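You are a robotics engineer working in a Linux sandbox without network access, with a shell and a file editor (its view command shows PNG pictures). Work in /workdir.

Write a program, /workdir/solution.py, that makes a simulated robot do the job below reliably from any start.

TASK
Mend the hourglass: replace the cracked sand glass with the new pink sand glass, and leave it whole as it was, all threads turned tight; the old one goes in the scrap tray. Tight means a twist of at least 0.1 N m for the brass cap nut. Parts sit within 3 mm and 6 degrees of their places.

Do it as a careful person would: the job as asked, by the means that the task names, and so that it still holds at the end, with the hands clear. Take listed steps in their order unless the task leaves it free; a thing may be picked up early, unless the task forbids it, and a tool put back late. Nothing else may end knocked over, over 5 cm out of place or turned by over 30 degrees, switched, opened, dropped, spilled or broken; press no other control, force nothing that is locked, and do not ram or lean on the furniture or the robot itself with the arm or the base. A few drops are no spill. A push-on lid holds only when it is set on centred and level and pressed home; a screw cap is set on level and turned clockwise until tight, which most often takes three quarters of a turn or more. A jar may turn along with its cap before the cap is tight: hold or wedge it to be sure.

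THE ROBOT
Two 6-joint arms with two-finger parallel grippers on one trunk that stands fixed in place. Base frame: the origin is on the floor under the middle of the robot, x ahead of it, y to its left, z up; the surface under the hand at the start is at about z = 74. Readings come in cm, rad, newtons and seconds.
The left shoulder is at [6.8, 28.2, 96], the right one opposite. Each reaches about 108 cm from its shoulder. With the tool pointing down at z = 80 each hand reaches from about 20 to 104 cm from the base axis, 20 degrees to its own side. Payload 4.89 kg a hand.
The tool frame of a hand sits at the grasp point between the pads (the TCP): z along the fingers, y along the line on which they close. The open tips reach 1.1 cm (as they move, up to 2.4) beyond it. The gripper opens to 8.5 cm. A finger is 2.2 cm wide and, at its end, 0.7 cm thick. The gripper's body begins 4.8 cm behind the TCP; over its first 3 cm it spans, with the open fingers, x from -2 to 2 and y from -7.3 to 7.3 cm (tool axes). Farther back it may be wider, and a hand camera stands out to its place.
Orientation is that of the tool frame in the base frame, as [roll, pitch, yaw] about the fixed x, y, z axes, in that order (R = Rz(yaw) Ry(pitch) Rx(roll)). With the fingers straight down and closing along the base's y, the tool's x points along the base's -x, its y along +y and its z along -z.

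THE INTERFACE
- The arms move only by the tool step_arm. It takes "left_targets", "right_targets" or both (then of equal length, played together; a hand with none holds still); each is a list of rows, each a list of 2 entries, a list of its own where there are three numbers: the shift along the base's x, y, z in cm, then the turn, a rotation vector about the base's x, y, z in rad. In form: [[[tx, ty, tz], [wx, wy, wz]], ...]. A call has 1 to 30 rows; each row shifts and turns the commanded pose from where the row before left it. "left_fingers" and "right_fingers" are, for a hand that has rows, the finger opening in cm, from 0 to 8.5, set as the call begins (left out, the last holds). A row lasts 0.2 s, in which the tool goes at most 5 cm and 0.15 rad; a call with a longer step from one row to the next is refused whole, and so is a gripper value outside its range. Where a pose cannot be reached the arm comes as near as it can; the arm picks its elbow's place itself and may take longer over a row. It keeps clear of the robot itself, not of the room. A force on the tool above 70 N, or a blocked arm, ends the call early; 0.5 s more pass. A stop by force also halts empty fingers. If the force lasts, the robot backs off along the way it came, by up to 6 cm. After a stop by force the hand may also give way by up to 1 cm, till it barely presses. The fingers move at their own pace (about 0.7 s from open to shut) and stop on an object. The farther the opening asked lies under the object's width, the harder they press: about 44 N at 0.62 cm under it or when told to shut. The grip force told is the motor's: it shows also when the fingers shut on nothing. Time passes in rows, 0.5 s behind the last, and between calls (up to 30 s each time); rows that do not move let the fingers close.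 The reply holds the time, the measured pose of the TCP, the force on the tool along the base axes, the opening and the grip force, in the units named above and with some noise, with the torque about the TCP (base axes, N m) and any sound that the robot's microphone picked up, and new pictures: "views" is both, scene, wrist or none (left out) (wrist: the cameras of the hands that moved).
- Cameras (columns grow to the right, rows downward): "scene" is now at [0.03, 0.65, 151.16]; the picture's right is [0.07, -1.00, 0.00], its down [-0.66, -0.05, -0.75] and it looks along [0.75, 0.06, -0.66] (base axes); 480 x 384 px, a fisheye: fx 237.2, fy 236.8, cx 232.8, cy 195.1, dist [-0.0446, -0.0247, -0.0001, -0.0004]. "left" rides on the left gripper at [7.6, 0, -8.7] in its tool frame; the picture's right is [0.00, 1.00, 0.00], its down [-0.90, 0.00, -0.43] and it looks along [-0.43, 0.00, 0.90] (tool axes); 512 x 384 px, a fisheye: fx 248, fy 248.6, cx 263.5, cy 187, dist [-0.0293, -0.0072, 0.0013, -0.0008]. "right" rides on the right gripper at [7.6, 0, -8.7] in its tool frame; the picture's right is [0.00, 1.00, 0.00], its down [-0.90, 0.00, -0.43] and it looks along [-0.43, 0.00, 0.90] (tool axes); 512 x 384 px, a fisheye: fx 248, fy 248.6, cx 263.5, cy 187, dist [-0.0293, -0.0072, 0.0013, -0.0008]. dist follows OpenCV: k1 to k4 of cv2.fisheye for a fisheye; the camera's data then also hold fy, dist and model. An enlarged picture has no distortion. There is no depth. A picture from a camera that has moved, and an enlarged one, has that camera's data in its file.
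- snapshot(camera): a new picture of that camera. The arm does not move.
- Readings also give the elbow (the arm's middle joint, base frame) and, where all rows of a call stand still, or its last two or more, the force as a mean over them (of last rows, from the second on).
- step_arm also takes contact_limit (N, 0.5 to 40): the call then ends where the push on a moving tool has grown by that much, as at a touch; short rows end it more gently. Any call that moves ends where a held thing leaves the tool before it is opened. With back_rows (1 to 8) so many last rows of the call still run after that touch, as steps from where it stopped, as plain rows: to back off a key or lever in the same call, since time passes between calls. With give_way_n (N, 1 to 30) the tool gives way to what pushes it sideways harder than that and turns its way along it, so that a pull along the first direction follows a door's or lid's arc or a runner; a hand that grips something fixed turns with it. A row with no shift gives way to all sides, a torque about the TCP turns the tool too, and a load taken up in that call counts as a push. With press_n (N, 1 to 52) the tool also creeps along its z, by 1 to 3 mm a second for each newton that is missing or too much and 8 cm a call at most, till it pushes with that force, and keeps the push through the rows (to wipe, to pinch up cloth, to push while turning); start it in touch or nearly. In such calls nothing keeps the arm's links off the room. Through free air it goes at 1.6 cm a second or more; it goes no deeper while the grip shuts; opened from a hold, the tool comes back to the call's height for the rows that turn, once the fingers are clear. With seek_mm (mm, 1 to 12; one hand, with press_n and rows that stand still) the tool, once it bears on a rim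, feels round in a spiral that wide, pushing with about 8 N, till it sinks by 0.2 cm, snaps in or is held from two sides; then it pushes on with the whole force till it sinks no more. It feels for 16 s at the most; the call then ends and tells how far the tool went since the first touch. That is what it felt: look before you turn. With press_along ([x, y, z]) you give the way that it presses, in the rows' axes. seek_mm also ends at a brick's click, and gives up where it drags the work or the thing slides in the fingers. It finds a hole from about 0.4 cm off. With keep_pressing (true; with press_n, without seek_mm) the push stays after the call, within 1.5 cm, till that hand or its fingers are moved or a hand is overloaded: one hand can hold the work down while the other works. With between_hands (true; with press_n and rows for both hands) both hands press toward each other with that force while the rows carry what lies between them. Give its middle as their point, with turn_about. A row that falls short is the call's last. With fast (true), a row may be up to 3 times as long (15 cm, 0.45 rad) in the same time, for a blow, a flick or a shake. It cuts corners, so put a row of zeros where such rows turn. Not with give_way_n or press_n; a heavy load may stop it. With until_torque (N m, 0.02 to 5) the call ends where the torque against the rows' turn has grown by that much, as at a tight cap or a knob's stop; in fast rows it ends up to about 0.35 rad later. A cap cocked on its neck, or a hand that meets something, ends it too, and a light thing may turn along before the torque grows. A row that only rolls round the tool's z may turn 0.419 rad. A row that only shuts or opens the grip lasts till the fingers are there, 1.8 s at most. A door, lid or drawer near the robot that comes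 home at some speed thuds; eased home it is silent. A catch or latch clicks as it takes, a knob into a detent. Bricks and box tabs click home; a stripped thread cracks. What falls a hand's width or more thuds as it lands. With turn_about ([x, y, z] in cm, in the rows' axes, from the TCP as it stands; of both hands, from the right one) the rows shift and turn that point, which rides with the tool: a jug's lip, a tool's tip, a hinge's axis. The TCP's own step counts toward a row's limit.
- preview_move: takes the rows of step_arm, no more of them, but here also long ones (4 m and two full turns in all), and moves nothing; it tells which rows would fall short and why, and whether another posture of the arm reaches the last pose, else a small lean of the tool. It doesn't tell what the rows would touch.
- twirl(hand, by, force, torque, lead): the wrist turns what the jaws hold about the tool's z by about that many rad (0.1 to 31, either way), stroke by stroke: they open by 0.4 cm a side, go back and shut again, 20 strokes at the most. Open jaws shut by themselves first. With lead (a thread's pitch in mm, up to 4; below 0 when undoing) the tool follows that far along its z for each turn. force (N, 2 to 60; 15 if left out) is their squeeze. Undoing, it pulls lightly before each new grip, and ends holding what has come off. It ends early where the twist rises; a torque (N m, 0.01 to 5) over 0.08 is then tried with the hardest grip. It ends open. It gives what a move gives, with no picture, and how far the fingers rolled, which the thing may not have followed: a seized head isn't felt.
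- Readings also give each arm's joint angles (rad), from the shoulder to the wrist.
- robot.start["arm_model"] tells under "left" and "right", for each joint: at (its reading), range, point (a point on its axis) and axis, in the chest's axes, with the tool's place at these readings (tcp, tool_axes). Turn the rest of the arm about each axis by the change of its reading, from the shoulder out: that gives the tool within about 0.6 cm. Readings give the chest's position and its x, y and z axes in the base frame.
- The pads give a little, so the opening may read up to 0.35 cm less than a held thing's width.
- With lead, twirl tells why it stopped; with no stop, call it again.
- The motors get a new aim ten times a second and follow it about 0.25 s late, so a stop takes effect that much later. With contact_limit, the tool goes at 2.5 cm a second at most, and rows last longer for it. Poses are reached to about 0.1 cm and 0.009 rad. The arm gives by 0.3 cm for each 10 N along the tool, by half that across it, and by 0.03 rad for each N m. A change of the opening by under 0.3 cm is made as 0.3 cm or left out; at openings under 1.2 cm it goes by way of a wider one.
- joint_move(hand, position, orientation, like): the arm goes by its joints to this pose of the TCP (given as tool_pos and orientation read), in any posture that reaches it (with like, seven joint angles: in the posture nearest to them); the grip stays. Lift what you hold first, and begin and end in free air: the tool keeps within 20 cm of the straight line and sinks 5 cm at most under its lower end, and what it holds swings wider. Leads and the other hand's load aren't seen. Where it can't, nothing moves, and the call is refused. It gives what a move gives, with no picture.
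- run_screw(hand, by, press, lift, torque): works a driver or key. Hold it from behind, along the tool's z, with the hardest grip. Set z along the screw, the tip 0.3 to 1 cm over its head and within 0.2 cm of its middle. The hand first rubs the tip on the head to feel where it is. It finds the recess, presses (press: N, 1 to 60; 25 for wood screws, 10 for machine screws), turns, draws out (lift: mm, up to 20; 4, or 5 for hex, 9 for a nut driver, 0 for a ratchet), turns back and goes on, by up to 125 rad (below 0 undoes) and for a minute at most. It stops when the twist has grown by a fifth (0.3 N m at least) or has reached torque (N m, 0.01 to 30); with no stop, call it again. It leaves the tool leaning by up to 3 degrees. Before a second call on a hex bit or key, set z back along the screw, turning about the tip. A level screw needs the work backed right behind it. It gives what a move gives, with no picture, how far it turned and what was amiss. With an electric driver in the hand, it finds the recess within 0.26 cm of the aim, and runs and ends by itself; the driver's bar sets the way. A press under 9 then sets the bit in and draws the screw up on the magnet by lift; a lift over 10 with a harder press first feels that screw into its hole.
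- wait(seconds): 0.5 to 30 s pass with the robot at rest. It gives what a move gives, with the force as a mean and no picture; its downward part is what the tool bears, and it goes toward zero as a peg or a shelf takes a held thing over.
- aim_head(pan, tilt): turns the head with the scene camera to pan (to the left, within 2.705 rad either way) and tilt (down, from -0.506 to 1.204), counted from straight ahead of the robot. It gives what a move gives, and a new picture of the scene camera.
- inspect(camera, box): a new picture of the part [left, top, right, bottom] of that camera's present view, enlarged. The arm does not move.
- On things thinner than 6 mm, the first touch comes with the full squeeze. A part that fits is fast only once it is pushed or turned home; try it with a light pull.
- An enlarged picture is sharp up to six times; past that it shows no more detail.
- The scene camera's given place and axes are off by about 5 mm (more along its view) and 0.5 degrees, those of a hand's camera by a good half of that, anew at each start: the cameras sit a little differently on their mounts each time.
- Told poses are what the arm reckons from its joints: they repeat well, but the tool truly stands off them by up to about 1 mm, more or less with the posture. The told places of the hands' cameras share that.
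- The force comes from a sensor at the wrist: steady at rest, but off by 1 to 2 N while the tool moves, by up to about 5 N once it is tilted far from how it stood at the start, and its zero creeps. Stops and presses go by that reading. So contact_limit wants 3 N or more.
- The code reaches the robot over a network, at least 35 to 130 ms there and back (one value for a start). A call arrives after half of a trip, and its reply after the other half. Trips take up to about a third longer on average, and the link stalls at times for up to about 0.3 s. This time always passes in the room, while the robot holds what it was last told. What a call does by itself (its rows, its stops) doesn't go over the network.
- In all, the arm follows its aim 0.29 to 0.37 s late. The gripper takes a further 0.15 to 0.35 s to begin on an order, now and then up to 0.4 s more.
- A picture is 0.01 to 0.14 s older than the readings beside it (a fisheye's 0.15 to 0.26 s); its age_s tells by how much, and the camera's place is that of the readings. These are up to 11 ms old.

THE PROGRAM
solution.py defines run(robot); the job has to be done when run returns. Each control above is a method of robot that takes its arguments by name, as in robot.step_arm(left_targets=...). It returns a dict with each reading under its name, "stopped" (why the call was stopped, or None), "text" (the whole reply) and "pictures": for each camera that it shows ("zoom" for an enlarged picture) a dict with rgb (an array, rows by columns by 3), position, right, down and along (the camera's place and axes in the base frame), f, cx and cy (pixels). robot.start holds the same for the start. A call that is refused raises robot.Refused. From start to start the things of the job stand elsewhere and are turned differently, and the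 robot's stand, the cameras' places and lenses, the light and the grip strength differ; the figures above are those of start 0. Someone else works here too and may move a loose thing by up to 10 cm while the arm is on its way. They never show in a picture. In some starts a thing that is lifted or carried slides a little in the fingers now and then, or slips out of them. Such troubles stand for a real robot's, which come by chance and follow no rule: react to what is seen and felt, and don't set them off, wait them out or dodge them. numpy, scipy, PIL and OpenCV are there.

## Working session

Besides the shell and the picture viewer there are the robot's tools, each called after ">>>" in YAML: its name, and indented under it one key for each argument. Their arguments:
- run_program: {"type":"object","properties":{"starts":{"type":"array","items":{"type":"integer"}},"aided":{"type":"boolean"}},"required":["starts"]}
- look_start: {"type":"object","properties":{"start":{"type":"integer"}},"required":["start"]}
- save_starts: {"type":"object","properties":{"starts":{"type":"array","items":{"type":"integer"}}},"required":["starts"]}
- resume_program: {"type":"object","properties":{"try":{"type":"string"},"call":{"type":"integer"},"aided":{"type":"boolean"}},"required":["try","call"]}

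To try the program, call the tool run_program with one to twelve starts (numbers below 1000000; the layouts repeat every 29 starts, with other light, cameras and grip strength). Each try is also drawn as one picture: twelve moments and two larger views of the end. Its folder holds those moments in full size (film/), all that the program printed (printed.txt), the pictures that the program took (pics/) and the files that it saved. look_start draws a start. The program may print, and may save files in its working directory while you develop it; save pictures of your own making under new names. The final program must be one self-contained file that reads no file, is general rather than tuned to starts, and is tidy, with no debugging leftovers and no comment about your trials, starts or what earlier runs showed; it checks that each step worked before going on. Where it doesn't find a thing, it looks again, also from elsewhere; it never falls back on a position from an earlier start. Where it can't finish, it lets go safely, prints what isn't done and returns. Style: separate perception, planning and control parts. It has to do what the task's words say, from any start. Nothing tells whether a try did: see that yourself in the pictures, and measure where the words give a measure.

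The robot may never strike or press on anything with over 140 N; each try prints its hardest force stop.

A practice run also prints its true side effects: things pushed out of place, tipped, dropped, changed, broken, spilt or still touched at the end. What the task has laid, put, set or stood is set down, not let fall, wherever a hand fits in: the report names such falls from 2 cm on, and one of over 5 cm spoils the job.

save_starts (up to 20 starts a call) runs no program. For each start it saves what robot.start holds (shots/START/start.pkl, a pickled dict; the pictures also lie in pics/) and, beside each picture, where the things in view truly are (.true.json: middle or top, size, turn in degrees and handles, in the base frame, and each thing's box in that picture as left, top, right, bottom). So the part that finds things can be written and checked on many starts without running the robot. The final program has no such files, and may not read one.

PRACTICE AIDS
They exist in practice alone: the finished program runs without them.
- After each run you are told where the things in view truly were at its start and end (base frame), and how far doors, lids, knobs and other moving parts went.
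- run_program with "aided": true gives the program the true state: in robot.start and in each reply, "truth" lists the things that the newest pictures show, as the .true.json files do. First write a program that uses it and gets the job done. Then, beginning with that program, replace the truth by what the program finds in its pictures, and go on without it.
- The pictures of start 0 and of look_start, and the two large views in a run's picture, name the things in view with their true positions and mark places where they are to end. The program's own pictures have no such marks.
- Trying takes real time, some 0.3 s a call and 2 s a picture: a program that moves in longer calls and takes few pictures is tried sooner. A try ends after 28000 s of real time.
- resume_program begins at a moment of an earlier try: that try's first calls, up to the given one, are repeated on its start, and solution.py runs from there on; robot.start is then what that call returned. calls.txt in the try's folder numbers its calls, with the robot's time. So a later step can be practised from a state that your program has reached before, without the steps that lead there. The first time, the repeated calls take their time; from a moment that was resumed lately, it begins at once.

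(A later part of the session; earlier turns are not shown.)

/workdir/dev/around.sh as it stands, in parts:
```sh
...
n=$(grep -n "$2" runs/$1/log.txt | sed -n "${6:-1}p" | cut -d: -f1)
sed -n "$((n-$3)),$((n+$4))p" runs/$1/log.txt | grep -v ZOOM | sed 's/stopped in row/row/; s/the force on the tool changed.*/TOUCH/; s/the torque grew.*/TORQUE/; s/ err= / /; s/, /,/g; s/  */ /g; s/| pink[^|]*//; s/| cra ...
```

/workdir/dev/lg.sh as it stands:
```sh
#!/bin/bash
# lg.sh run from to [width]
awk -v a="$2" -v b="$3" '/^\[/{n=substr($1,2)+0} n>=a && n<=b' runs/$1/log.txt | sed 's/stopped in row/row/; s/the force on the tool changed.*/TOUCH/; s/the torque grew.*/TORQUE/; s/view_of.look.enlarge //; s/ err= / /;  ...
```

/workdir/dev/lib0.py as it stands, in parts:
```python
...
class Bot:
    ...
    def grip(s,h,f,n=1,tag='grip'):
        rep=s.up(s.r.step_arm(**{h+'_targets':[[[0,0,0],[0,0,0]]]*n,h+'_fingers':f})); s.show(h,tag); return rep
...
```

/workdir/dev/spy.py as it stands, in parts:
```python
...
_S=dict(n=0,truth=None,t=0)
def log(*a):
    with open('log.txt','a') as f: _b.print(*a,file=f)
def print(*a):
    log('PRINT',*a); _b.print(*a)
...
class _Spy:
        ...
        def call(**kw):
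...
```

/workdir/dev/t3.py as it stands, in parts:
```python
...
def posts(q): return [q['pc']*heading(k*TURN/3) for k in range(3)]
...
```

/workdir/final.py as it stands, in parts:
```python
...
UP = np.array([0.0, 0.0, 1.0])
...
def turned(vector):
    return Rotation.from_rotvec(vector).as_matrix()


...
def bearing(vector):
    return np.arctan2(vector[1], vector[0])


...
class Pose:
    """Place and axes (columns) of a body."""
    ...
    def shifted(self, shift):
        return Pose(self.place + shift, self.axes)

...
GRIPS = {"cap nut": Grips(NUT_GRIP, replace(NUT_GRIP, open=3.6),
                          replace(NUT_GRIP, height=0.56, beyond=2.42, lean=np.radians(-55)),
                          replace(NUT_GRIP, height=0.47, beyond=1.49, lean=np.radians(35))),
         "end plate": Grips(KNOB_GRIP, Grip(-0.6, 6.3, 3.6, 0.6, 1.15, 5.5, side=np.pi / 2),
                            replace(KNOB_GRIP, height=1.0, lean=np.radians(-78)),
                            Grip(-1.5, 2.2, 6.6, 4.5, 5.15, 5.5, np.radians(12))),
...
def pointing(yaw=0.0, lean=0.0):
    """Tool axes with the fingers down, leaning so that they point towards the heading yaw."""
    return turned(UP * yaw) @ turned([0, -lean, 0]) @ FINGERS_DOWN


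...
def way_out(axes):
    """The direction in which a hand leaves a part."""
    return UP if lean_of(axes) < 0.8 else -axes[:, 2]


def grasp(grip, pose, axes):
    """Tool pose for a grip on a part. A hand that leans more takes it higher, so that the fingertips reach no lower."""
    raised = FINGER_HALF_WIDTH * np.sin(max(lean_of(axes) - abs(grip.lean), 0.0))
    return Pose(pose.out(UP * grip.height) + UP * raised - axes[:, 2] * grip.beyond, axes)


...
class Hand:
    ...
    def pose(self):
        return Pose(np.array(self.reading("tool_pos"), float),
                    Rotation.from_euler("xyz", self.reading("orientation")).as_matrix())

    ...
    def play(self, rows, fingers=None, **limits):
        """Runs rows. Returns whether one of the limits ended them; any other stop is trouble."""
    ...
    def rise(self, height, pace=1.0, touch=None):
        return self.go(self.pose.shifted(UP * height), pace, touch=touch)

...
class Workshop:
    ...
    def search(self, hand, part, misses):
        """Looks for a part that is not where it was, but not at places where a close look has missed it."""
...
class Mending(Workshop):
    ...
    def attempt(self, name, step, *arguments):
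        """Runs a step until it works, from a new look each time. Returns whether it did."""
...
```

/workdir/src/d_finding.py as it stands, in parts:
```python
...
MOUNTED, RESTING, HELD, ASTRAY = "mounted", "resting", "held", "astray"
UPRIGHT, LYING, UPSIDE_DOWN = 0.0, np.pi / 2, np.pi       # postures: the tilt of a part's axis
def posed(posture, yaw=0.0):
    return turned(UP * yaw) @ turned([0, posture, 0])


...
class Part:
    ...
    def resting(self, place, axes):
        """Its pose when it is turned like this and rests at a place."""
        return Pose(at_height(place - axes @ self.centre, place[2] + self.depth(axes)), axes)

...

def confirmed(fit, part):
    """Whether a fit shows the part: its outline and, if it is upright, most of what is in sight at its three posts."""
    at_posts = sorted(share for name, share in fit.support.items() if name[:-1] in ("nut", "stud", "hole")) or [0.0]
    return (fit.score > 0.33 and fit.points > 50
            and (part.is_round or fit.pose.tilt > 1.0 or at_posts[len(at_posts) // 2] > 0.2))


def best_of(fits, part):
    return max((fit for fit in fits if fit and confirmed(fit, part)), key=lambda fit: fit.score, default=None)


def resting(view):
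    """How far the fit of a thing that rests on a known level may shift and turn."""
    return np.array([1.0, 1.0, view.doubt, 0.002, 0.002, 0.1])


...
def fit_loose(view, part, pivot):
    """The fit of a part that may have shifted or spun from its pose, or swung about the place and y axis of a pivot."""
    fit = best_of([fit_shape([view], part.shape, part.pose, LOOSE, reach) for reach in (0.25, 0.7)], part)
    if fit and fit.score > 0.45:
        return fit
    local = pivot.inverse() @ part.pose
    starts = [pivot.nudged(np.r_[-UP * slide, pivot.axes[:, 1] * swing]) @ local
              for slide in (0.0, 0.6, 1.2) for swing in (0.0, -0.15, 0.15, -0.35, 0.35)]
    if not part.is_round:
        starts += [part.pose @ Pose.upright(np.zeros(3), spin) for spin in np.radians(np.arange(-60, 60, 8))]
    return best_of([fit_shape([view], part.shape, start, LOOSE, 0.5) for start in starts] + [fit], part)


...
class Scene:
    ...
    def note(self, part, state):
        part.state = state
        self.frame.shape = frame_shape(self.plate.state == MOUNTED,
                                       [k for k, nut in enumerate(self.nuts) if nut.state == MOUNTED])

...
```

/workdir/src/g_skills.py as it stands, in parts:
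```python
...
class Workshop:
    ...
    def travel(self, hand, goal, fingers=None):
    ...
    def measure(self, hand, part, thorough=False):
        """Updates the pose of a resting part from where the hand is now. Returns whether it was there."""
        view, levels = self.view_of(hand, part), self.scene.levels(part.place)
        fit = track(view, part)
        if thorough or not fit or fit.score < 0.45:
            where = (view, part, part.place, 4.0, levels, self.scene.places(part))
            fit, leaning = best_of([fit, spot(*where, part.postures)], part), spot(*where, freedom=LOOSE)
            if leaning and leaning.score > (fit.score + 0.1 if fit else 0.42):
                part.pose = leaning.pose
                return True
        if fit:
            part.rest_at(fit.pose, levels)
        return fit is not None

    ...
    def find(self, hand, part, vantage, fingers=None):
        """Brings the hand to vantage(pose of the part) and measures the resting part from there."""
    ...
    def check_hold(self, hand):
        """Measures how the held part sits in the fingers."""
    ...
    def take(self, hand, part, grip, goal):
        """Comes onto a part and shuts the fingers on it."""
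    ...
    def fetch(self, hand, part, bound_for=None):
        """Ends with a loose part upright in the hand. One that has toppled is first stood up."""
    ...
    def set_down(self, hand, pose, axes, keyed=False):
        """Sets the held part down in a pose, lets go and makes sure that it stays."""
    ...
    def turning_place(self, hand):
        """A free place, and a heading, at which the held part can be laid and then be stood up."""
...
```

```bash
cd /workdir && dev/lg.sh 025_start12 440 470 230 | grep -v "ZOOM" | sed 's/| pink[^|]*//; s/| nut.*//'; tail -1 runs/025_start12/log.txt
```

```text
[440] find.travel.go l t=724.4 p=[55.56,-18.04,89.08] tilt=[-2. 2.] q6=-0.171 F=[-0.5,0.2,0.2] Mz=0.0 w=3.65 g=0.0 
[441] find.travel.go l t=727.0 p=[55.6,-18.05,83.99] tilt=[ 2. -8.] q6=-0.173 F=[-0.6,0.2,0.7] Mz=0.01 w=3.65 g=0.1 
 T frame [63.3,-0.3,82.5] -70.0 0 | plate [55.6,-18.1,75.7] -84.0 0 
 FIT plate [ 55.57 -18.09 75.92] yaw 6.1 tilt 0.0 d=[-0.03 -0.02 -0.01] s=0.58 w=3.65 hole0:0.83 hole1:0.38 hole2:0.70 knob:0.33 plate:0.75
[445] pick_up.take.go l t=729.3 p=[55.61,-18.07,83.06] tilt=[-4. 3.] q6=-0.171 F=[-0.6,0.0,0.3] Mz=0.02 w=3.65 g=0.0 
[446] pick_up.take.go l t=732.0 p=[55.57,-18.02,78.54] tilt=[ 5. -1.] q6=-0.171 F=[-0.2,0.2,0.0] Mz=0.0 w=3.65 g=0.1 
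[447] take.settle.go l t=732.8 p=[55.54,-18.15,78.55] tilt=[-4. 2.] q6=-0.171 F=[-0.7,0.5,0.0] Mz=0.0 w=3.65 g=0.0 
[448] take.settle.go l t=733.6 p=[55.58,-18.03,78.53] tilt=[ 5. -1.] q6=-0.178 F=[-0.9,-0.2,0.3] Mz=0.0 w=3.65 g=0.1 
[449] take.close_on.set_fingers l t=734.9 p=[55.66,-18.06,78.54] tilt=[ 5. -1.] q6=-0.18 F=[-1.1,0.2,0.2] Mz=-0.01 w=2.08 g=33.5 
[450] pick_up.rise.go l t=736.5 p=[55.62,-18.09,80.1] tilt=[ 5. -1.] q6=-0.178 F=[-1.0,0.2,-1.3] Mz=-0.02 w=2.08 g=33.5 
 T frame [63.3,-0.3,82.5] -70.0 0 | plate [55.6,-18.2,77.3] -84.0 0 
 FIT plate [ 55.55 -18.17 77.5 ] yaw 6.1 tilt 0.5 d=[ 0.02 -0.06 0.01] s=0.53 w=2.08 hole1:0.55 knob:0.20 plate:0.70
 FIT plate [ 55.55 -18.17 77.5 ] yaw 6.1 tilt 0.5 d=[ 0.02 -0.06 0.01] s=0.53 w=2.08 hole1:0.56 knob:0.20 plate:0.71
 HOLD end plate shift [-0.03 0.03 -0.01] turn [-0.08 0.38 -0.04] at [ 0.02 -0.07 1.8 ]
[454] travel.cross.go l t=740.2 p=[55.61,-18.06,96.71] tilt=[4. 1.] q6=-0.18 F=[-0.7,-0.1,-1.4] Mz=-0.01 w=2.08 g=32.9 
[456] travel.cross.go l t=742.9 p=[69.65,-4.94,96.75] tilt=[ 7. -7.] q6=-0.175 F=[-1.0,-0.2,-1.3] Mz=-0.01 w=2.08 g=32.5 
 T frame [63.3,-0.3,82.5] -70.0 0 | plate [69.7,-5.1,94.0] -75.0 0 
 FIT base [63.22 -0.27 74.01] yaw 20.3 tilt 0.0 d=[ 0.03 0. -0.02] s=0.56 w=2.08 base:0.84 post0:0.29 post1:0.32 post2:0.31 shoulder0:0.79 shoulder1:0.76 shoulder2:0.81 stud0:0.54 stud1:0.63 stud2:0.44
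[459] travel.cross.go l t=745.6 p=[63.27,-0.24,96.6] tilt=[ 8. -5.] q6=-0.194 F=[-0.1,0.3,-1.5] Mz=-0.01 w=2.08 g=32.4 
 T frame [63.3,-0.3,82.5] -70.0 0 | plate [63.3,-0.3,93.8] -75.0 0 
 FIT plate [63.24 -0.3 93.91] yaw 22.8 tilt 1.2 d=[ 0.01 -0. -0.09] s=0.48 w=2.08 hole1:0.05 knob:0.29 plate:0.75
 FIT plate [63.24 -0.3 93.91] yaw 24.3 tilt 1.1 d=[ 0.01 -0.01 -0.09] s=0.49 w=2.08 hole1:0.10 knob:0.29 plate:0.75
 FIT plate [63.24 -0.3 93.91] yaw 24.3 tilt 1.1 d=[ 0.01 -0. -0.09] s=0.49 w=2.08 hole1:0.10 knob:0.29 plate:0.75
 FIT plate [63.23 -0.29 93.94] yaw 24.1 tilt 3.8 d=[-0.1 0.08 -0.06] s=0.41 w=2.08 hole1:0.11 knob:0.26 plate:0.63
 FIT plate [63.28 -0.35 93.91] yaw 24.2 tilt 4.7 d=[ 0.14 -0.13 -0.11] s=0.41 w=2.08 hole1:0.11 knob:0.12 plate:0.70
 FIT plate [63.14 -0.25 94.33] yaw 17.6 tilt 15.6 d=[-0.31 0.21 0.3 ] s=0.26 w=2.08 hole1:0.08 knob:0.19 plate:0.38
 FIT plate [63.31 -0.35 93.58] yaw 23.5 tilt 15.2 d=[ 0.3 -0.22 -0.49] s=0.29 w=2.08 hole1:0.13 knob:0.19 plate:0.40
 FIT plate [63.24 -0.3 93.9 ] yaw 24.3 tilt 1.2 d=[ 0.01 -0. 0.5 ] s=0.48 w=2.08 hole1:0.10 knob:0.29 plate:0.75
 FIT plate [63.23 -0.29 93.92] yaw 24.2 tilt 3.2 d=[-0.09 0.07 0.52] s=0.42 w=2.08 hole1:0.09 knob:0.26 plate:0.64
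 FIT plate [63.29 -0.34 93.7 ] yaw 16.0 tilt 7.5 d=[ 0.15 -0.12 0.28] s=0.40 w=2.08 hole1:0.15 knob:0.21 plate:0.61
 FIT plate [63.1 -0.21 93.92] yaw 23.2 tilt 15.9 d=[-0.35 0.24 0.48] s=0.23 w=2.08 hole1:0.11 knob:0.03 plate:0.41
 FIT plate [63.28 -0.35 93.45] yaw 23.9 tilt 14.3 d=[ 0.26 -0.21 -0.01] s=0.31 w=2.08 hole1:0.14 knob:0.17 plate:0.44
 FIT plate [63.24 -0.3 93.89] yaw 24.3 tilt 1.2 d=[ 0.01 -0.01 1.09] s=0.48 w=2.08 hole1:0.10 knob:0.29 plate:0.74
 FIT plate [63.34 -0.27 93.13] yaw 24.5 tilt 9.2 d=[0.01 0.1 0.32] s=0.24 w=2.08 hole1:0.11 knob:0.02 plate:0.44
 FIT plate [63.27 -0.35 93.5 ] yaw 24.3 tilt 9.6 d=[ 0.14 -0.13 0.68] s=0.36 w=2.08 hole1:0.12 knob:0.23 plate:0.52
 FIT plate [63.48 -0.13 92.91] yaw 27.5 tilt 19.2 d=[0.03 0.33 0.07] s=0.20 w=2.08 hole1:0.16 knob:0.04 plate:0.34
 FIT plate [63.24 -0.32 93.12] yaw 24.2 tilt 17.3 d=[ 0.22 -0.19 0.26] s=0.27 w=2.08 hole1:0.14 knob:0.21 plate:0.36
 FIT plate [63.24 -0.3 93.91] yaw -39.3 tilt 1.1 d=[ 0.01 -0. -0.09] s=0.34 w=2.08 hole0:0.01 hole1:0.05 hole2:0.01 knob:0.30 plate:0.76
 FIT plate [63.24 -0.3 93.91] yaw -29.3 tilt 1.1 d=[ 0.01 -0.01 -0.09] s=0.35 w=2.08 hole0:0.01 hole1:0.09 hole2:0.04 knob:0.29 plate:0.76
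 FIT plate [63.24 -0.3 93.91] yaw -23.8 tilt 1.1 d=[ 0.01 -0. -0.09] s=0.36 w=2.08 hole0:0.02 hole1:0.03 hole2:0.03 knob:0.30 plate:0.76
 FIT plate [63.24 -0.3 93.91] yaw -15.9 tilt 1.1 d=[ 0.01 -0. -0.09] s=0.38 w=2.08 hole0:0.08 hole1:0.01 hole2:0.02 knob:0.29 plate:0.75
 FIT plate [63.24 -0.3 93.91] yaw -7.3 tilt 1.1 d=[ 0.01 -0.01 -0.09] s=0.39 w=2.08 hole1:0.03 hole2:0.01 knob:0.29 plate:0.75
 FIT plate [63.24 -0.3 93.91] yaw -1.1 tilt 1.1 d=[ 0.01 -0. -0.09] s=0.39 w=2.08 hole1:0.05 hole2:0.01 knob:0.28 plate:0.75
 FIT plate [63.24 -0.3 93.92] yaw 8.6 tilt 1.0 d=[ 0.01 -0.01 -0.09] s=0.48 w=2.08 hole1:0.16 hole2:0.02 knob:0.28 plate:0.75
 FIT plate [63.25 -0.31 93.92] yaw 14.8 tilt 0.9 d=[ 0.01 -0.01 -0.08] s=0.63 w=2.08 hole1:0.84 knob:0.27 plate:0.74
 FIT plate [63.24 -0.3 93.91] yaw 24.4 tilt 1.1 d=[ 0.01 -0. -0.09] s=0.49 w=2.08 hole1:0.10 knob:0.29 plate:0.75
 FIT plate [63.24 -0.3 93.91] yaw 32.7 tilt 1.1 d=[ 0.01 -0.01 -0.09] s=0.46 w=2.08 hole1:0.01 knob:0.28 plate:0.74
 FIT plate [63.24 -0.3 93.91] yaw 40.3 tilt 1.1 d=[ 0.01 -0.01 -0.09] s=0.42 w=2.08 hole0:0.00 hole1:0.03 knob:0.28 plate:0.75
 FIT plate [63.24 -0.3 93.91] yaw 47.7 tilt 1.1 d=[ 0.01 -0. -0.09] s=0.40 w=2.08 hole0:0.02 hole1:0.01 knob:0.28 plate:0.75
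 FIT plate [63.24 -0.3 93.91] yaw 56.8 tilt 1.1 d=[ 0.01 -0. -0.09] s=0.39 w=2.08 hole0:0.01 hole1:0.01 knob:0.29 plate:0.76
 FIT plate [63.24 -0.3 93.91] yaw 64.6 tilt 1.1 d=[ 0.01 -0. -0.09] s=0.40 w=2.08 hole0:0.17 hole1:0.00 hole2:0.06 knob:0.28 plate:0.75
 FIT plate [63.24 -0.3 93.91] yaw 73.3 tilt 1.1 d=[ 0.01 -0.01 -0.09] s=0.35 w=2.08 hole0:0.12 hole1:0.00 hole2:0.05 knob:0.28 plate:0.74
 HOLD end plate shift [0. 0.02 0.07] turn [ 0.82 -0.23 5.56] at [ 0.02 -0.04 1.87]
[462] put_plate_on.insert.go l t=749.2 p=[63.18,-0.2,96.71] tilt=[13. 15.] q6=-0.094 F=[-0.4,0.3,-1.6] Mz=-0.01 w=2.08 g=32.5 
[463] put_plate_on.insert.go l t=750.4 p=[63.22,-0.26,95.33] tilt=[18. 4.] q6=-0.089 F=[-0.6,0.4,-0.3] Mz=0.02 w=2.08 g=32.3 
[464] insert.lower.go l t=755.7 p=[63.3,-0.25,92.88] tilt=[10. 4.] q6=-0.099 F=[-0.2,0.4,0.6] Mz=0.01 w=2.08 g=32.3 STOP row 24 (left hand): TOUCH
[465] put_plate_on.let_go.set_fingers l t=756.9 p=[63.3,-0.25,92.88] tilt=[10. 4.] q6=-0.099 F=[-0.5,-0.1,0.3] Mz=0.01 w=3.55 g=0.0 
[466] put_plate_on.let_go.go l t=758.8 p=[63.29,-0.26,97.89] tilt=[10. 4.] q6=-0.099 F=[-1.7,0.8,0.1] Mz=-0.01 w=3.55 g=0.0 
[468] travel.cross.go l t=760.4 p=[63.18,-0.31,98.02] tilt=[6. 4.] q6=-0.185 F=[-0.3,0.3,-0.4] Mz=-0.01 w=8.53 g=0.0 
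 T frame [63.3,-0.3,82.5] -70.0 0 | plate [63.3,-0.3,90.0] -70.0 0 
 FIT base [63.23 -0.32 74.04] yaw 20.4 tilt 0.0 d=[ 0.02 -0.04 0.01] s=0.49 w=8.53 base:0.77 knob:0.41 plate:0.74 post1:0.16 stud0:0.35 stud1:0.29 stud2:0.34
STATE 11 screw nut 1 tight call 470
== STEP screw nut 1 tight 760.4
END 1347.5 133.751948956
```

```bash
cd /workdir && python - <<'EOF'
def sub(path,a,b,n=1):
    s=open(path).read(); assert s.count(a)==n,(path,a,s.count(a)); open(path,'w').write(s.replace(a,b))
def between(path,a,b,new):
    s=open(path).read(); i=s.index(a); j=s.index(b,i); open(path,'w').write(s[:i]+new+s[j:])
D='src/d_finding.py'
between(D,'def confirmed','def best_of','''def confirmed(fit, part, score=0.33, share=0.2):
    """Whether a fit shows the part: its outline and, if it is upright, most of what is in sight at its three posts."""
    at_posts = sorted(found for name, found in fit.support.items() if name[:-1] in ("nut", "stud", "hole")) or [0.0]
    return (fit.score > score and fit.points > 50
            and (part.is_round or fit.pose.tilt > 1.0 or at_posts[len(at_posts) // 2] > share))


def is_sure(fit, part):
    return fit is not None and confirmed(fit, part, 0.45, 0.33)


''')
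sub(D,'    if fit and fit.score > 0.45:\n        return fit','    if is_sure(fit, part):\n        return fit')
sub('src/g_skills.py','if thorough or not fit or fit.score < 0.45:','if thorough or not is_sure(fit, part):')
EOF
cat > dev/sc_common.py <<'EOF'
def _drop(j,hand,part,at,v=(0,0,0)):
    j.fetch(hand,part); j.travel(hand,Pose(np.array(at,float),hand.pose.axes))
    try: hand.play([[np.array(v,float),np.zeros(3)]]*4,hand.grip.open+0.6)
    except Trouble as t: log('DROPPED',t)
    j.link.call('wait',seconds=2)
def _lay(j,hand,part,flip=False):
    "upright -> lying (flip: and on to upside down)"
    G=GRIPS[part.name]; g=replace(G.to_stand_up,lean=G.to_stand_up.lean+LYING)
    j.fetch(hand,part); place,yaw=j.turning_place(hand); j.set_down(hand,part.resting(place,np.eye(3)),pointing(yaw,hand.grip.lean))
    j.find(hand,part,lambda p:grasp(g,p,pointing(yaw,g.lean)).shifted(UP*g.stand_off),g.open)
    j.take(hand,part,g,grasp(g,part.pose,pointing(yaw,g.lean))); hand.rise(1.5); j.check_hold(hand)
    j.set_down(hand,part.resting(place,posed(LYING,yaw)),pointing(yaw,g.lean-LYING)); log('LAID')
    if flip:
        g=G.from_above; ax=pointing(yaw+g.side)
        j.find(hand,part,lambda p:grasp(g,p,ax).shifted(UP*g.stand_off),g.open); ax=pointing(bearing(part.pose.axes[:,2])+g.side)
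        j.take(hand,part,g,grasp(g,part.pose,ax)); hand.rise(1.5); j.check_hold(hand)
        j.set_down(hand,part.resting(place,posed(LYING,yaw+np.pi)),turned(UP*(yaw+np.pi-bearing(part.pose.axes[:,2])))@hand.pose.axes)
        g=replace(G.to_lay_down,lean=G.to_lay_down.lean-LYING); ax=pointing(yaw,g.lean)
        j.find(hand,part,lambda p:grasp(g,p,ax).shifted(way_out(ax)*g.stand_off),g.open); ax=pointing(bearing(-part.pose.axes[:,2]),g.lean)
        j.take(hand,part,g,grasp(g,part.pose,ax)); hand.rise(1.5); j.check_hold(hand)
        j.set_down(hand,part.resting(place,posed(UPSIDE_DOWN)),pointing(yaw,g.lean+LYING)); log('FLIPPED')
def _forget(j,part):
    part.pose=Pose(part.place+[2,-3,8.]); j.scene.note(part,ASTRAY)
def _recover(j,hand,part,label):
    t=_S['t']; ok=j.attempt(label,j.fetch,hand,part)
    if ok: j.link.call('inspect',camera=hand.name,box=[200,150,330,280])
    T=[(x['name'][-6:],x['centre'],x.get('tilt')) for x in _S['truth'] if part.name.split()[0] in x['name'] and 'centre' in x and np.linalg.norm(np.array(x['centre'])-hand.pose.place)<9]
    print(label,ok,round(_S['t']-t),T); return ok
EOF
cat dev/sc_common.py - > dev/sc1.py <<'EOF'
def scenario(j,steps):
    h=j.left; n=j.scene.nuts[0]
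    _lay(j,h,n); _forget(j,n); _recover(j,h,n,'lying')
    _lay(j,h,n,True); _forget(j,n); _recover(j,h,n,'inverted')
EOF
python dev/res.py 025_start12 11 dev/sc1.py
```

```text
1780 final.py
screw nut 1 tight call 470
```

>>> resume_program:
  try: "025_start12"
  call: 470
  aided: true

```text
start 12: the program crashed; ended at 998 s after 165 calls; force stops 0; side effects: none; picture: runs/026_start12/film.png
truly, at the start (base frame, cm): hourglass frame middle [82.5, -1.7, 83.2], turned -88.0 degrees; pink sand glass middle [87.9, 11.6, 81.2], turned -88.0 degrees; hourglass end plate middle [82.5, -1.7, 90.7], turned -88.0 degrees; brass cap nut middle [87.2, -1.5, 91.9], turned -88.0 degrees; brass cap nut middle [80.0, 2.3, 91.9], turned -88.0 degrees; brass cap nut middle [80.3, -5.8, 91.9], turned -88.0 degrees; cracked sand glass middle [82.5, -1.7, 83.0], turned -88.0 degrees; scrap tray top [86.3, -21.5, 75.1], turned -88.0 degrees
truly, at the end (base frame, cm): hourglass frame middle [63.3, -0.3, 82.5], turned -70.0 degrees; pink sand glass middle [63.3, -0.3, 82.3], turned -107.0 degrees; hourglass end plate middle [63.3, -0.3, 90.0], turned -70.0 degrees; brass cap nut middle [56.0, 37.4, 75.0], turned -112.0 degrees; brass cap nut middle [65.6, 25.0, 75.0], turned -159.0 degrees; brass cap nut middle [67.6, 18.5, 75.0], turned -143.0 degrees; cracked sand glass middle [84.7, -22.4, 81.6], turned -135.0 degrees; scrap tray top [86.3, -21.5, 75.1], turned -88.0 degrees
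lying True 57 [('ap nut', [56.1, 37.5, 76.6], 0)]
Traceback (most recent call last):
  File "solution.py", line 1866, in run
    scenario(j,steps); log('END',_S['t'],_t.process_time())
    ~~~~~~~~^^^^^^^^^
  File "solution.py", line 1898, in scenario
    _lay(j,h,n,True); _forget(j,n); _recover(j,h,n,'inverted')
    ~~~~^^^^^^^^^^^^
  File "solution.py", line 1886, in _lay
    j.take(hand,part,g,grasp(g,part.pose,ax)); hand.rise(1.5); j.check_hold(hand)
    ~~~~~~^^^^^^^^^^^^^^^^^^^^^^^^^^^^^^^^^^^
  File "solution.py", line 1277, in take
    raise Trouble(f"the fingers came down on the {part.name}")
<run_path>.Trouble: the fingers came down on the cap nut
```

```bash
cd /workdir; cat > dev/sh.sh <<'EOF'
#!/bin/bash
# sh.sh run from to [width] : compact log; only the best FIT of a row of fits
dev/lg.sh $1 $2 $3 400 | grep -v ZOOM | python -c "
import sys,re
best=None;n=0;W=int(sys.argv[1]);pat=sys.argv[2]
def flush():
    global best,n
    if best: print(f'({n})',best[1].strip()[:W])
    best=None;n=0
for l in sys.stdin:
    l=l.rstrip()
    if l.startswith(' FIT'):
        s=float(re.search(r' s=([\d.]+)',l).group(1)); n+=1
        if not best or s>best[0]: best=(s,l)
        continue
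    flush()
    if l.startswith(' T '): l=' T '+' | '.join(x for x in l[3:].split(' | ') if re.search(pat,x))
    print(re.sub(r' Mz=\S+| t=\S+','',l)[:W])
flush()" ${4:-170} "${5:-.}"
EOF
chmod +x dev/sh.sh; dev/sh.sh 026_start12 25 170 150 "nut .5"
```

```text
[25] set_down.let_go.set_fingers l p=[56.02,37.53,76.84] tilt=[-1. 2.] q6=-0.567 F=[-0.7,0.2,0.5] w=3.2 g=0.0
[26] set_down.let_go.go l p=[56.02,37.53,81.32] tilt=[-1. 2.] q6=-0.567 F=[-0.6,0.6,-0.4] w=3.2 g=0.2
 T nut [56.1,37.5,75.0] -164.0 0
(1) FIT nut [55.99 37.48 74.03] yaw -158.1 tilt 0.0 d=[-0.01 -0.01 0. ] s=0.71 w=3.2 nut:0.71
[29] travel.cross.go l p=[54.7,37.97,81.13] tilt=[ 529. -212.] q6=-0.707 F=[0.5,1.1,1.7] w=3.2 g=0.1
 T nut [56.1,37.5,75.0] -164.0 0
(1) FIT nut [56.01 37.48 74.01] yaw -158.1 tilt 0.0 d=[ 0.01 -0. -0.02] s=0.67 w=3.2 nut:0.67
[32] _lay.take.go l p=[54.74,38.09,81.02] tilt=[ 535. -222.] q6=-0.71 F=[0.2,1.1,2.1] w=3.2 g=0.0
[33] _lay.take.go l p=[54.78,37.95,76.64] tilt=[ 529. -213.] q6=-0.707 F=[0.4,1.3,1.7] w=3.2 g=0.1
[34] take.settle.go l p=[54.64,38.03,76.56] tilt=[ 534. -224.] q6=-0.71 F=[0.5,2.1,3.0] w=3.2 g=0.6
[35] take.settle.go l p=[54.76,37.99,76.56] tilt=[ 530. -214.] q6=-0.707 F=[0.6,1.1,1.8] w=3.2 g=0.2
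[36] take.close_on.set_fingers l p=[54.74,37.98,76.6] tilt=[ 530. -214.] q6=-0.707 F=[1.0,1.4,5.0] w=2.08 g=16.8
[37] _lay.rise.go l p=[54.7,37.98,78.05] tilt=[ 529. -214.] q6=-0.707 F=[0.6,1.1,1.5] w=2.08 g=16.9
 T nut [56.0,37.4,76.4] -165.0 0
(2) FIT nut [55.94 37.43 75.44] yaw -158.1 tilt 0.3 d=[-0.02 -0.05 -0.03] s=0.74 w=2.08 nut:0.74
 HOLD cap nut shift [ 0.02 -0.07 0.08] turn [-0.08 -0.37 -0.03] at [ 0.05 -0.06 2.5 ]
[40] travel.cross.go l p=[54.71,37.98,78.66] tilt=[ 529. -214.] q6=-0.707 F=[1.0,1.4,1.6] w=2.08 g=16.7
[41] travel.cross.go l p=[57.35,37.01,78.78] tilt=[-762. 316.] q6=-0.239 F=[-2.8,-0.6,-2.6] w=2.08 g=16.7
[42] set_down.travel.go l p=[57.39,37.02,77.54] tilt=[-765. 308.] q6=-0.236 F=[-3.1,0.2,-2.4] w=2.08 g=16.2
 T nut [55.9,37.6,76.1] -112.0 90
(2) FIT nut [54.9 37.95 76.02] yaw -111.8 tilt 90.2 d=[-0.01 -0. -0.14] s=0.76 w=2.08 nut:0.76
 HOLD cap nut shift [-0.03 -0. 0.04] turn [-0.02 0.17 -0.03] at [ 0.02 -0.06 2.55]
[45] _lay.set_down.go l p=[57.41,37.02,77.32] tilt=[-756. 315.] q6=-0.243 F=[-2.9,-0.1,-2.3] w=2.08 g=17.3
[46] set_down.lower.go l p=[57.41,37.03,76.51] tilt=[-756. 315.] q6=-0.243 F=[-3.2,-0.1,-0.9] w=2.08 g=17.0 STOP row 9 (left hand): TOUCH
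[47] set_down.let_go.set_fingers l p=[57.41,37.03,76.51] tilt=[-756. 315.] q6=-0.243 F=[-3.7,-0.3,-1.3] w=3.2 g=0.0
[48] set_down.let_go.go l p=[60.8,35.6,79.1] tilt=[-763. 310.] q6=-0.223 F=[-3.0,-0.1,-2.7] w=3.2 g=0.0
 T nut [55.9,37.6,75.0] -113.0 90
(1) FIT nut [54.99 37.97 75.06] yaw -112.6 tilt 90.0 d=[ 0.05 -0.03 -0.02] s=0.54 w=3.2 nut:0.54
LAID
== STEP lying 822.1
[51] travel.cross.go l p=[60.79,35.59,99.11] tilt=[-761. 309.] q6=-0.225 F=[-2.7,-0.2,-2.4] w=3.2 g=0.0
[52] travel.cross.go l p=[49.18,35.81,109.95] tilt=[-1. 6.] q6=-0.309 F=[-0.3,0.4,0.0] w=8.53 g=0.2
 T nut [55.9,37.6,75.0] -113.0 90
(8) FIT nut [54.79 37.78 75.08] yaw -13.0 tilt 90.0 d=[-0.1 -0.02 -0. ] s=0.75 w=8.53 nut:0.75
[56] travel.cross.go l p=[60.86,36.33,99.09] tilt=[-796. 187.] q6=-0.162 F=[-2.8,-0.4,-2.1] w=3.25 g=0.0
[57] find.travel.go l p=[60.89,36.3,83.97] tilt=[-796. 187.] q6=-0.161 F=[-3.3,-0.4,-1.5] w=3.25 g=0.1
[58] find.travel.go l p=[60.84,36.35,79.05] tilt=[-796. 187.] q6=-0.161 F=[-3.0,-0.7,-1.7] w=3.25 g=0.2
 T nut [55.9,37.6,75.0] -113.0 90
(6) FIT nut [55. 37.95 75.07] yaw 157.8 tilt 90.0 d=[ 0.2 0.18 -0.01] s=0.58 w=3.25 nut:0.58
[62] pick_up.take.go l p=[60.66,35.68,79.0] tilt=[-760. 312.] q6=-0.229 F=[-2.5,0.0,-2.1] w=3.25 g=0.1
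[63] pick_up.take.go l p=[57.26,36.91,76.4] tilt=[-756. 323.] q6=-0.234 F=[-2.8,-0.4,-2.1] w=3.25 g=0.0
[64] take.settle.go l p=[57.38,36.99,76.5] tilt=[-755. 309.] q6=-0.243 F=[-2.4,-0.2,-2.1] w=3.25 g=0.0
[65] take.close_on.set_fingers l p=[57.38,36.99,76.52] tilt=[-755. 309.] q6=-0.243 F=[-2.5,-0.3,-1.8] w=2.08 g=16.3
[66] pick_up.rise.go l p=[57.38,36.98,78.11] tilt=[-755. 309.] q6=-0.243 F=[-3.6,-0.6,-2.9] w=2.08 g=16.2
 T nut [55.9,37.6,76.6] -112.0 90
(2) FIT nut [54.91 37.92 76.58] yaw 157.5 tilt 90.1 d=[-0.09 -0.02 -0.09] s=0.79 w=2.08 nut:0.79
 HOLD cap nut shift [ 0.03 -0.05 0.06] turn [ 0.51 0.11 -0.43] at [ 0.02 -0.06 2.53]
[70] travel.cross.go l p=[57.35,37.0,78.86] tilt=[-755. 309.] q6=-0.243 F=[-3.5,-0.3,-2.9] w=2.08 g=16.3
[71] travel.cross.go l p=[54.69,38.02,78.92] tilt=[ 538. -211.] q6=-0.71 F=[0.9,1.2,1.2] w=2.08 g=16.4
[72] set_down.travel.go l p=[54.72,38.1,77.81] tilt=[ 541. -222.] q6=-0.714 F=[0.9,1.3,2.2] w=2.08 g=16.3
 T nut [56.1,37.5,76.2] -165.0 0
(2) FIT nut [56.01 37.53 75.2 ] yaw -22.3 tilt 0.5 d=[-0.05 0.05 0.02] s=0.74 w=2.08 nut:0.74
 HOLD cap nut shift [-0. 0. -0.] turn [-0.05 -0.16 0.07] at [ 0.01 -0.06 2.53]
[75] turn_over.set_down.go l p=[54.61,38.14,77.44] tilt=[ 533. -212.] q6=-0.714 F=[1.1,1.4,2.0] w=2.08 g=16.0
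[76] set_down.lower.go l p=[54.72,38.14,76.63] tilt=[ 532. -219.] q6=-0.712 F=[0.6,1.1,2.5] w=2.08 g=16.1 STOP row 10 (left hand): TOUCH
[77] set_down.let_go.set_fingers l p=[54.72,38.14,76.62] tilt=[ 532. -219.] q6=-0.712 F=[0.6,1.4,2.2] w=3.2 g=0.0
[78] set_down.let_go.go l p=[54.7,38.15,81.09] tilt=[ 532. -218.] q6=-0.712 F=[1.0,1.8,1.9] w=3.2 g=0.1
 T nut [56.1,37.5,75.0] -165.0 0
(1) FIT nut [55.98 37.55 74. ] yaw -22.3 tilt 0.0 d=[-0.05 0.01 -0.03] s=0.66 w=3.2 nut:0.66
[82] travel.cross.go l p=[55.96,37.45,81.29] tilt=[-0. -0.] q6=-0.267 F=[-0.9,0.2,-0.6] w=3.2 g=0.1
 T nut [56.1,37.5,75.0] -165.0 0
(1) FIT nut [55.99 37.54 74.03] yaw -22.3 tilt 0.0 d=[ 0.01 -0.02 -0. ] s=0.71 w=3.2 nut:0.71
[86] pick_up.take.go l p=[55.99,37.57,81.28] tilt=[-0. -0.] q6=-0.271 F=[-0.4,0.1,-0.5] w=3.2 g=0.1
[87] pick_up.take.go l p=[56.0,37.55,76.83] tilt=[-0. -0.] q6=-0.271 F=[-0.4,0.4,0.3] w=3.2 g=0.1
[88] take.close_on.set_fingers l p=[56.01,37.56,76.83] tilt=[0. 2.] q6=-0.267 F=[-0.7,0.3,0.1] w=2.05 g=12.3
[89] pick_up.rise.go l p=[56.01,37.59,78.41] tilt=[1. 2.] q6=-0.267 F=[-0.8,0.3,-1.0] w=2.05 g=12.9
 T nut [56.1,37.6,76.6] -165.0 0
(2) FIT nut [56.01 37.55 75.57] yaw -22.3 tilt 0.1 d=[ 0.01 -0.01 -0.04] s=0.77 w=2.05 nut:0.77
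 HOLD cap nut shift [-0.03 -0.03 0.03] turn [ 0.08 -0.04 -0.06] at [-0.02 -0.06 1.66]
 T nut [56.1,37.5,76.6] -165.0 0
PRINT lying True 57 [('ap nut',[56.1,37.5,76.6],0)]
 T nut [56.1,37.5,76.6] -165.0 0
(2) FIT nut [56.01 37.55 75.57] yaw -22.3 tilt 0.1 d=[-0.02 0.02 0. ] s=0.76 w=2.05 nut:0.76
 HOLD cap nut shift [-0. 0. 0.] turn [-0.02 0.01 -0.07] at [-0.02 -0.06 1.66]
[95] travel.cross.go l p=[56.01,37.54,78.08] tilt=[1. 1.] q6=-0.571 F=[-0.5,0.1,-0.3] w=2.05 g=12.6
 T nut [56.1,37.5,76.3] 178.0 0
(2) FIT nut [56. 37.51 75.25] yaw -39.6 tilt 0.1 d=[-0. 0.03 0. ] s=0.74 w=2.05 nut:0.74
 HOLD cap nut shift [-0. -0. 0.01] turn [-0.02 -0.02 -0. ] at [-0.02 -0.06 1.67]
[98] _lay.set_down.go l p=[56.03,37.56,77.75] tilt=[1. 1.] q6=-0.569 F=[-0.9,-0.1,0.7] w=2.05 g=12.0
[99] set_down.lower.go l p=[56.03,37.59,76.83] tilt=[1. 1.] q6=-0.569 F=[-1.0,0.2,0.5] w=2.05 g=12.7 STOP row 10 (left hand): TOUCH
[100] set_down.let_go.set_fingers l p=[56.03,37.58,76.83] tilt=[1. 1.] q6=-0.569 F=[-1.1,0.2,0.1] w=3.25 g=0.0
[101] set_down.let_go.go l p=[56.02,37.56,81.31] tilt=[2. 1.] q6=-0.569 F=[-0.9,0.1,-0.3] w=3.25 g=0.0
 T nut [56.1,37.5,75.0] 178.0 0
(1) FIT nut [56.03 37.52 74.03] yaw -39.5 tilt 0.0 d=[ 0. -0.02 0. ] s=0.70 w=3.25 nut:0.70
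[104] travel.cross.go l p=[54.75,38.11,81.07] tilt=[ 529. -212.] q6=-0.712 F=[0.7,1.3,2.5] w=3.25 g=0.0
 T nut [56.1,37.5,75.0] 178.0 0
(1) FIT nut [56.02 37.51 74.02] yaw -39.5 tilt 0.0 d=[-0.01 -0.01 -0.01] s=0.66 w=3.25 nut:0.66
[107] _lay.take.go l p=[54.75,38.01,81.11] tilt=[ 530. -219.] q6=-0.71 F=[1.3,1.8,2.4] w=3.25 g=0.1
[108] _lay.take.go l p=[54.73,38.01,76.55] tilt=[ 530. -220.] q6=-0.71 F=[1.0,1.6,3.0] w=3.25 g=0.1 STOP row 10 (left hand): TOUCH
[109] take.settle.go l p=[54.74,38.04,76.76] tilt=[ 532. -216.] q6=-0.7 F=[0.5,1.1,1.7] w=3.25 g=0.0
[110] take.close_on.set_fingers l p=[54.73,38.04,76.76] tilt=[ 532. -216.] q6=-0.7 F=[0.9,1.5,1.7] w=2.05 g=16.0
[111] _lay.rise.go l p=[54.72,38.01,78.22] tilt=[ 532. -216.] q6=-0.7 F=[1.1,1.5,1.2] w=2.05 g=15.2
 T nut [56.1,37.4,76.5] 177.0 0
(2) FIT nut [55.98 37.42 75.46] yaw -39.5 tilt 0.3 d=[-0.03 -0.06 -0.03] s=0.75 w=2.05 nut:0.75
 HOLD cap nut shift [-0. -0.06 0.08] turn [-0.1 -0.22 0.09] at [ 0.1 -0.06 2.65]
[114] travel.cross.go l p=[54.71,38.02,78.73] tilt=[ 532. -216.] q6=-0.7 F=[0.7,1.4,1.2] w=2.05 g=16.0
[115] travel.cross.go l p=[57.51,36.95,78.79] tilt=[-761. 314.] q6=-0.232 F=[-3.2,-0.2,-2.8] w=2.05 g=15.6
[116] set_down.travel.go l p=[57.51,36.95,77.69] tilt=[-761. 300.] q6=-0.239 F=[-2.9,0.3,-2.7] w=2.05 g=15.2
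 T nut [55.9,37.6,76.2] -113.0 90
(2) FIT nut [54.87 37.93 76.1 ] yaw -111.4 tilt 89.8 d=[-0.02 0.01 -0.14] s=0.78 w=2.05 nut:0.78
 HOLD cap nut shift [-0.01 0. 0.01] turn [ 0.05 0.11 -0.1 ] at [ 0.09 -0.06 2.67]
[119] _lay.set_down.go l p=[57.5,36.97,77.37] tilt=[-762. 314.] q6=-0.234 F=[-2.9,0.0,-1.5] w=2.05 g=15.5
[120] set_down.lower.go l p=[57.5,36.98,76.52] tilt=[-757. 312.] q6=-0.236 F=[-3.0,-0.5,-1.1] w=2.05 g=15.6 STOP row 10 (left hand): TOUCH
[121] set_down.let_go.set_fingers l p=[57.5,36.98,76.52] tilt=[-757. 312.] q6=-0.236 F=[-2.9,-0.5,-1.5] w=3.15 g=0.0
[122] set_down.let_go.go l p=[60.89,35.48,79.14] tilt=[-756. 313.] q6=-0.222 F=[-3.1,-0.3,-2.5] w=3.15 g=0.0
 T nut [55.9,37.7,75.0] -113.0 90
(1) FIT nut [54.98 38.02 75.07] yaw -112.5 tilt 90.0 d=[ 0.09 0.03 -0.01] s=0.53 w=3.15 nut:0.53
LAID
[125] travel.cross.go l p=[60.91,35.52,99.04] tilt=[-755. 311.] q6=-0.223 F=[-3.1,-0.2,-2.9] w=3.15 g=0.0
[126] travel.cross.go l p=[56.06,37.52,99.08] tilt=[-0. 4.] q6=-0.574 F=[-0.4,0.5,0.1] w=3.55 g=0.0
[127] find.travel.go l p=[56.08,37.57,86.12] tilt=[-4. -4.] q6=-0.578 F=[-0.6,0.2,0.2] w=3.55 g=0.1
[128] find.travel.go l p=[56.09,37.55,81.18] tilt=[-2. 5.] q6=-0.565 F=[-0.7,0.2,0.3] w=3.55 g=0.0
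 T nut [53.8,32.1,75.0] 90.0 90
(1) FIT nut [55.02 38.06 75.08] yaw -112.5 tilt 90.0 d=[0.04 0.04 0. ] s=0.00 w=3.55 nut:0.00
[131] travel.cross.go l p=[56.03,37.54,99.01] tilt=[-1. 4.] q6=-0.565 F=[-0.6,0.6,-0.6] w=3.55 g=0.1
[132] travel.cross.go l p=[47.16,38.38,110.02] tilt=[2. 0.] q6=-0.328 F=[-0.5,0.1,-0.3] w=8.53 g=0.0
 T nut [53.8,32.1,75.0] 90.0 90
(8) FIT nut [52.67 32.22 75.08] yaw 170.3 tilt 90.0 d=[-0.04 -0.07 0. ] s=0.75 w=8.53 nut:0.75
[135] travel.cross.go l p=[53.85,32.0,99.05] tilt=[-2. -5.] q6=-0.463 F=[-0.6,0.6,0.1] w=3.6 g=0.0
[136] find.travel.go l p=[53.87,32.03,86.21] tilt=[-1. 2.] q6=-0.459 F=[-1.3,0.0,0.6] w=3.6 g=0.1
[137] find.travel.go l p=[53.8,32.04,81.09] tilt=[ 4. -0.] q6=-0.469 F=[-0.9,0.3,0.0] w=3.6 g=0.0
 T nut [53.8,32.1,75.0] 90.0 90
(6) FIT nut [52.64 32.1 75.07] yaw -179.5 tilt 90.0 d=[-0.03 0.01 -0.01] s=0.52 w=3.6 nut:0.52
[140] _lay.take.go l p=[53.81,32.11,81.14] tilt=[-4. -2.] q6=-0.068 F=[-0.5,0.3,0.4] w=3.6 g=0.0
[141] _lay.take.go l p=[53.85,32.12,76.65] tilt=[ 5. -2.] q6=-0.07 F=[-1.2,0.3,0.4] w=3.6 g=0.0
[142] take.close_on.set_fingers l p=[53.85,32.13,76.64] tilt=[ 5. -2.] q6=-0.07 F=[-1.1,0.4,0.5] w=2.0 g=16.0
[143] _lay.rise.go l p=[53.78,32.11,78.13] tilt=[ 5. -2.] q6=-0.07 F=[-0.9,0.3,-0.9] w=2.0 g=15.6
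 T nut [53.7,32.1,76.5] 90.0 90
(2) FIT nut [52.64 32.09 76.56] yaw -179.9 tilt 93.0 d=[ 0.07 0.01 -0.01] s=0.69 w=2.0 nut:0.69
 HOLD cap nut shift [-0.07 -0.04 0.07] turn [0.02 3. 0.01] at [-0.03 -0.06 1.63]
[146] travel.cross.go l p=[53.81,32.13,81.94] tilt=[ 5. -2.] q6=-0.07 F=[-0.7,0.4,-1.3] w=2.0 g=16.2
[147] travel.cross.go l p=[56.19,37.33,81.94] tilt=[-47. 23.] q6=2.588 F=[-0.9,0.2,-0.7] w=2.0 g=16.4
[148] set_down.travel.go l p=[56.13,37.34,77.86] tilt=[-58. 25.] q6=2.597 F=[-1.4,0.4,-0.7] w=2.0 g=16.2
 T nut [56.1,37.3,76.2] -111.0 87
(2) FIT nut [56.9 36.97 76.26] yaw -20.6 tilt 90.7 d=[-0.22 -0.03 0.03] s=0.76 w=2.0 nut:0.76
 HOLD cap nut shift [-0.01 -0. 0.02] turn [-0.02 1.03 0.04] at [-0.03 -0.06 1.65]
[151] _lay.set_down.go l p=[56.11,37.33,77.51] tilt=[-66. 29.] q6=2.59 F=[-1.1,-0.5,0.0] w=2.0 g=16.3
[152] set_down.lower.go l p=[56.15,37.38,76.67] tilt=[-66. 26.] q6=2.597 F=[-1.6,-0.2,-0.1] w=2.0 g=16.2 STOP row 9 (left hand): TOUCH
[153] set_down.let_go.set_fingers l p=[56.15,37.38,76.67] tilt=[-66. 26.] q6=2.597 F=[-1.4,0.1,0.2] w=3.65 g=0.1
[154] set_down.let_go.go l p=[56.13,37.37,81.14] tilt=[-65. 28.] q6=2.597 F=[-1.2,0.1,-0.9] w=3.65 g=0.0
 T nut [56.0,37.4,75.0] -112.0 90
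(1) FIT nut [56.87 37.01 75.08] yaw -114.7 tilt 90.0 d=[-0.25 -0.04 0. ] s=0.51 w=3.65 nut:0.51
[157] travel.cross.go l p=[56.13,37.41,81.16] tilt=[73. 15.] q6=-0.021 F=[-0.6,0.6,0.4] w=3.65 g=0.1
[158] travel.cross.go l p=[56.06,37.37,99.0] tilt=[73. 15.] q6=-0.019 F=[-0.2,0.5,-0.9] w=3.65 g=0.1
[159] travel.cross.go l p=[61.05,35.32,99.08] tilt=[-757. 310.] q6=-0.229 F=[-2.9,-0.2,-1.4] w=3.25 g=0.0
[160] find.travel.go l p=[61.07,35.29,83.47] tilt=[-758. 313.] q6=-0.218 F=[-2.9,-0.3,-2.1] w=3.25 g=0.1
[161] find.travel.go l p=[60.97,35.32,78.56] tilt=[-759. 308.] q6=-0.227 F=[-2.8,0.0,-1.9] w=3.25 g=0.0
 T nut [56.0,37.4,75.0] -112.0 90
(1) FIT nut [56.87 36.99 75.08] yaw -114.5 tilt 90.0 d=[ 0.01 -0.03 -0. ] s=0.53 w=3.25 nut:0.53
[164] _lay.take.go l p=[60.98,35.31,78.44] tilt=[-758. 313.] q6=-0.218 F=[-3.0,-0.1,-2.0] w=3.25 g=0.1
[165] _lay.take.go l p=[57.99,36.55,76.23] tilt=[-759. 308.] q6=-0.232 F=[-3.4,0.3,-1.2] w=3.25 g=0.0 STOP row 9 (left hand): TOUCH
```

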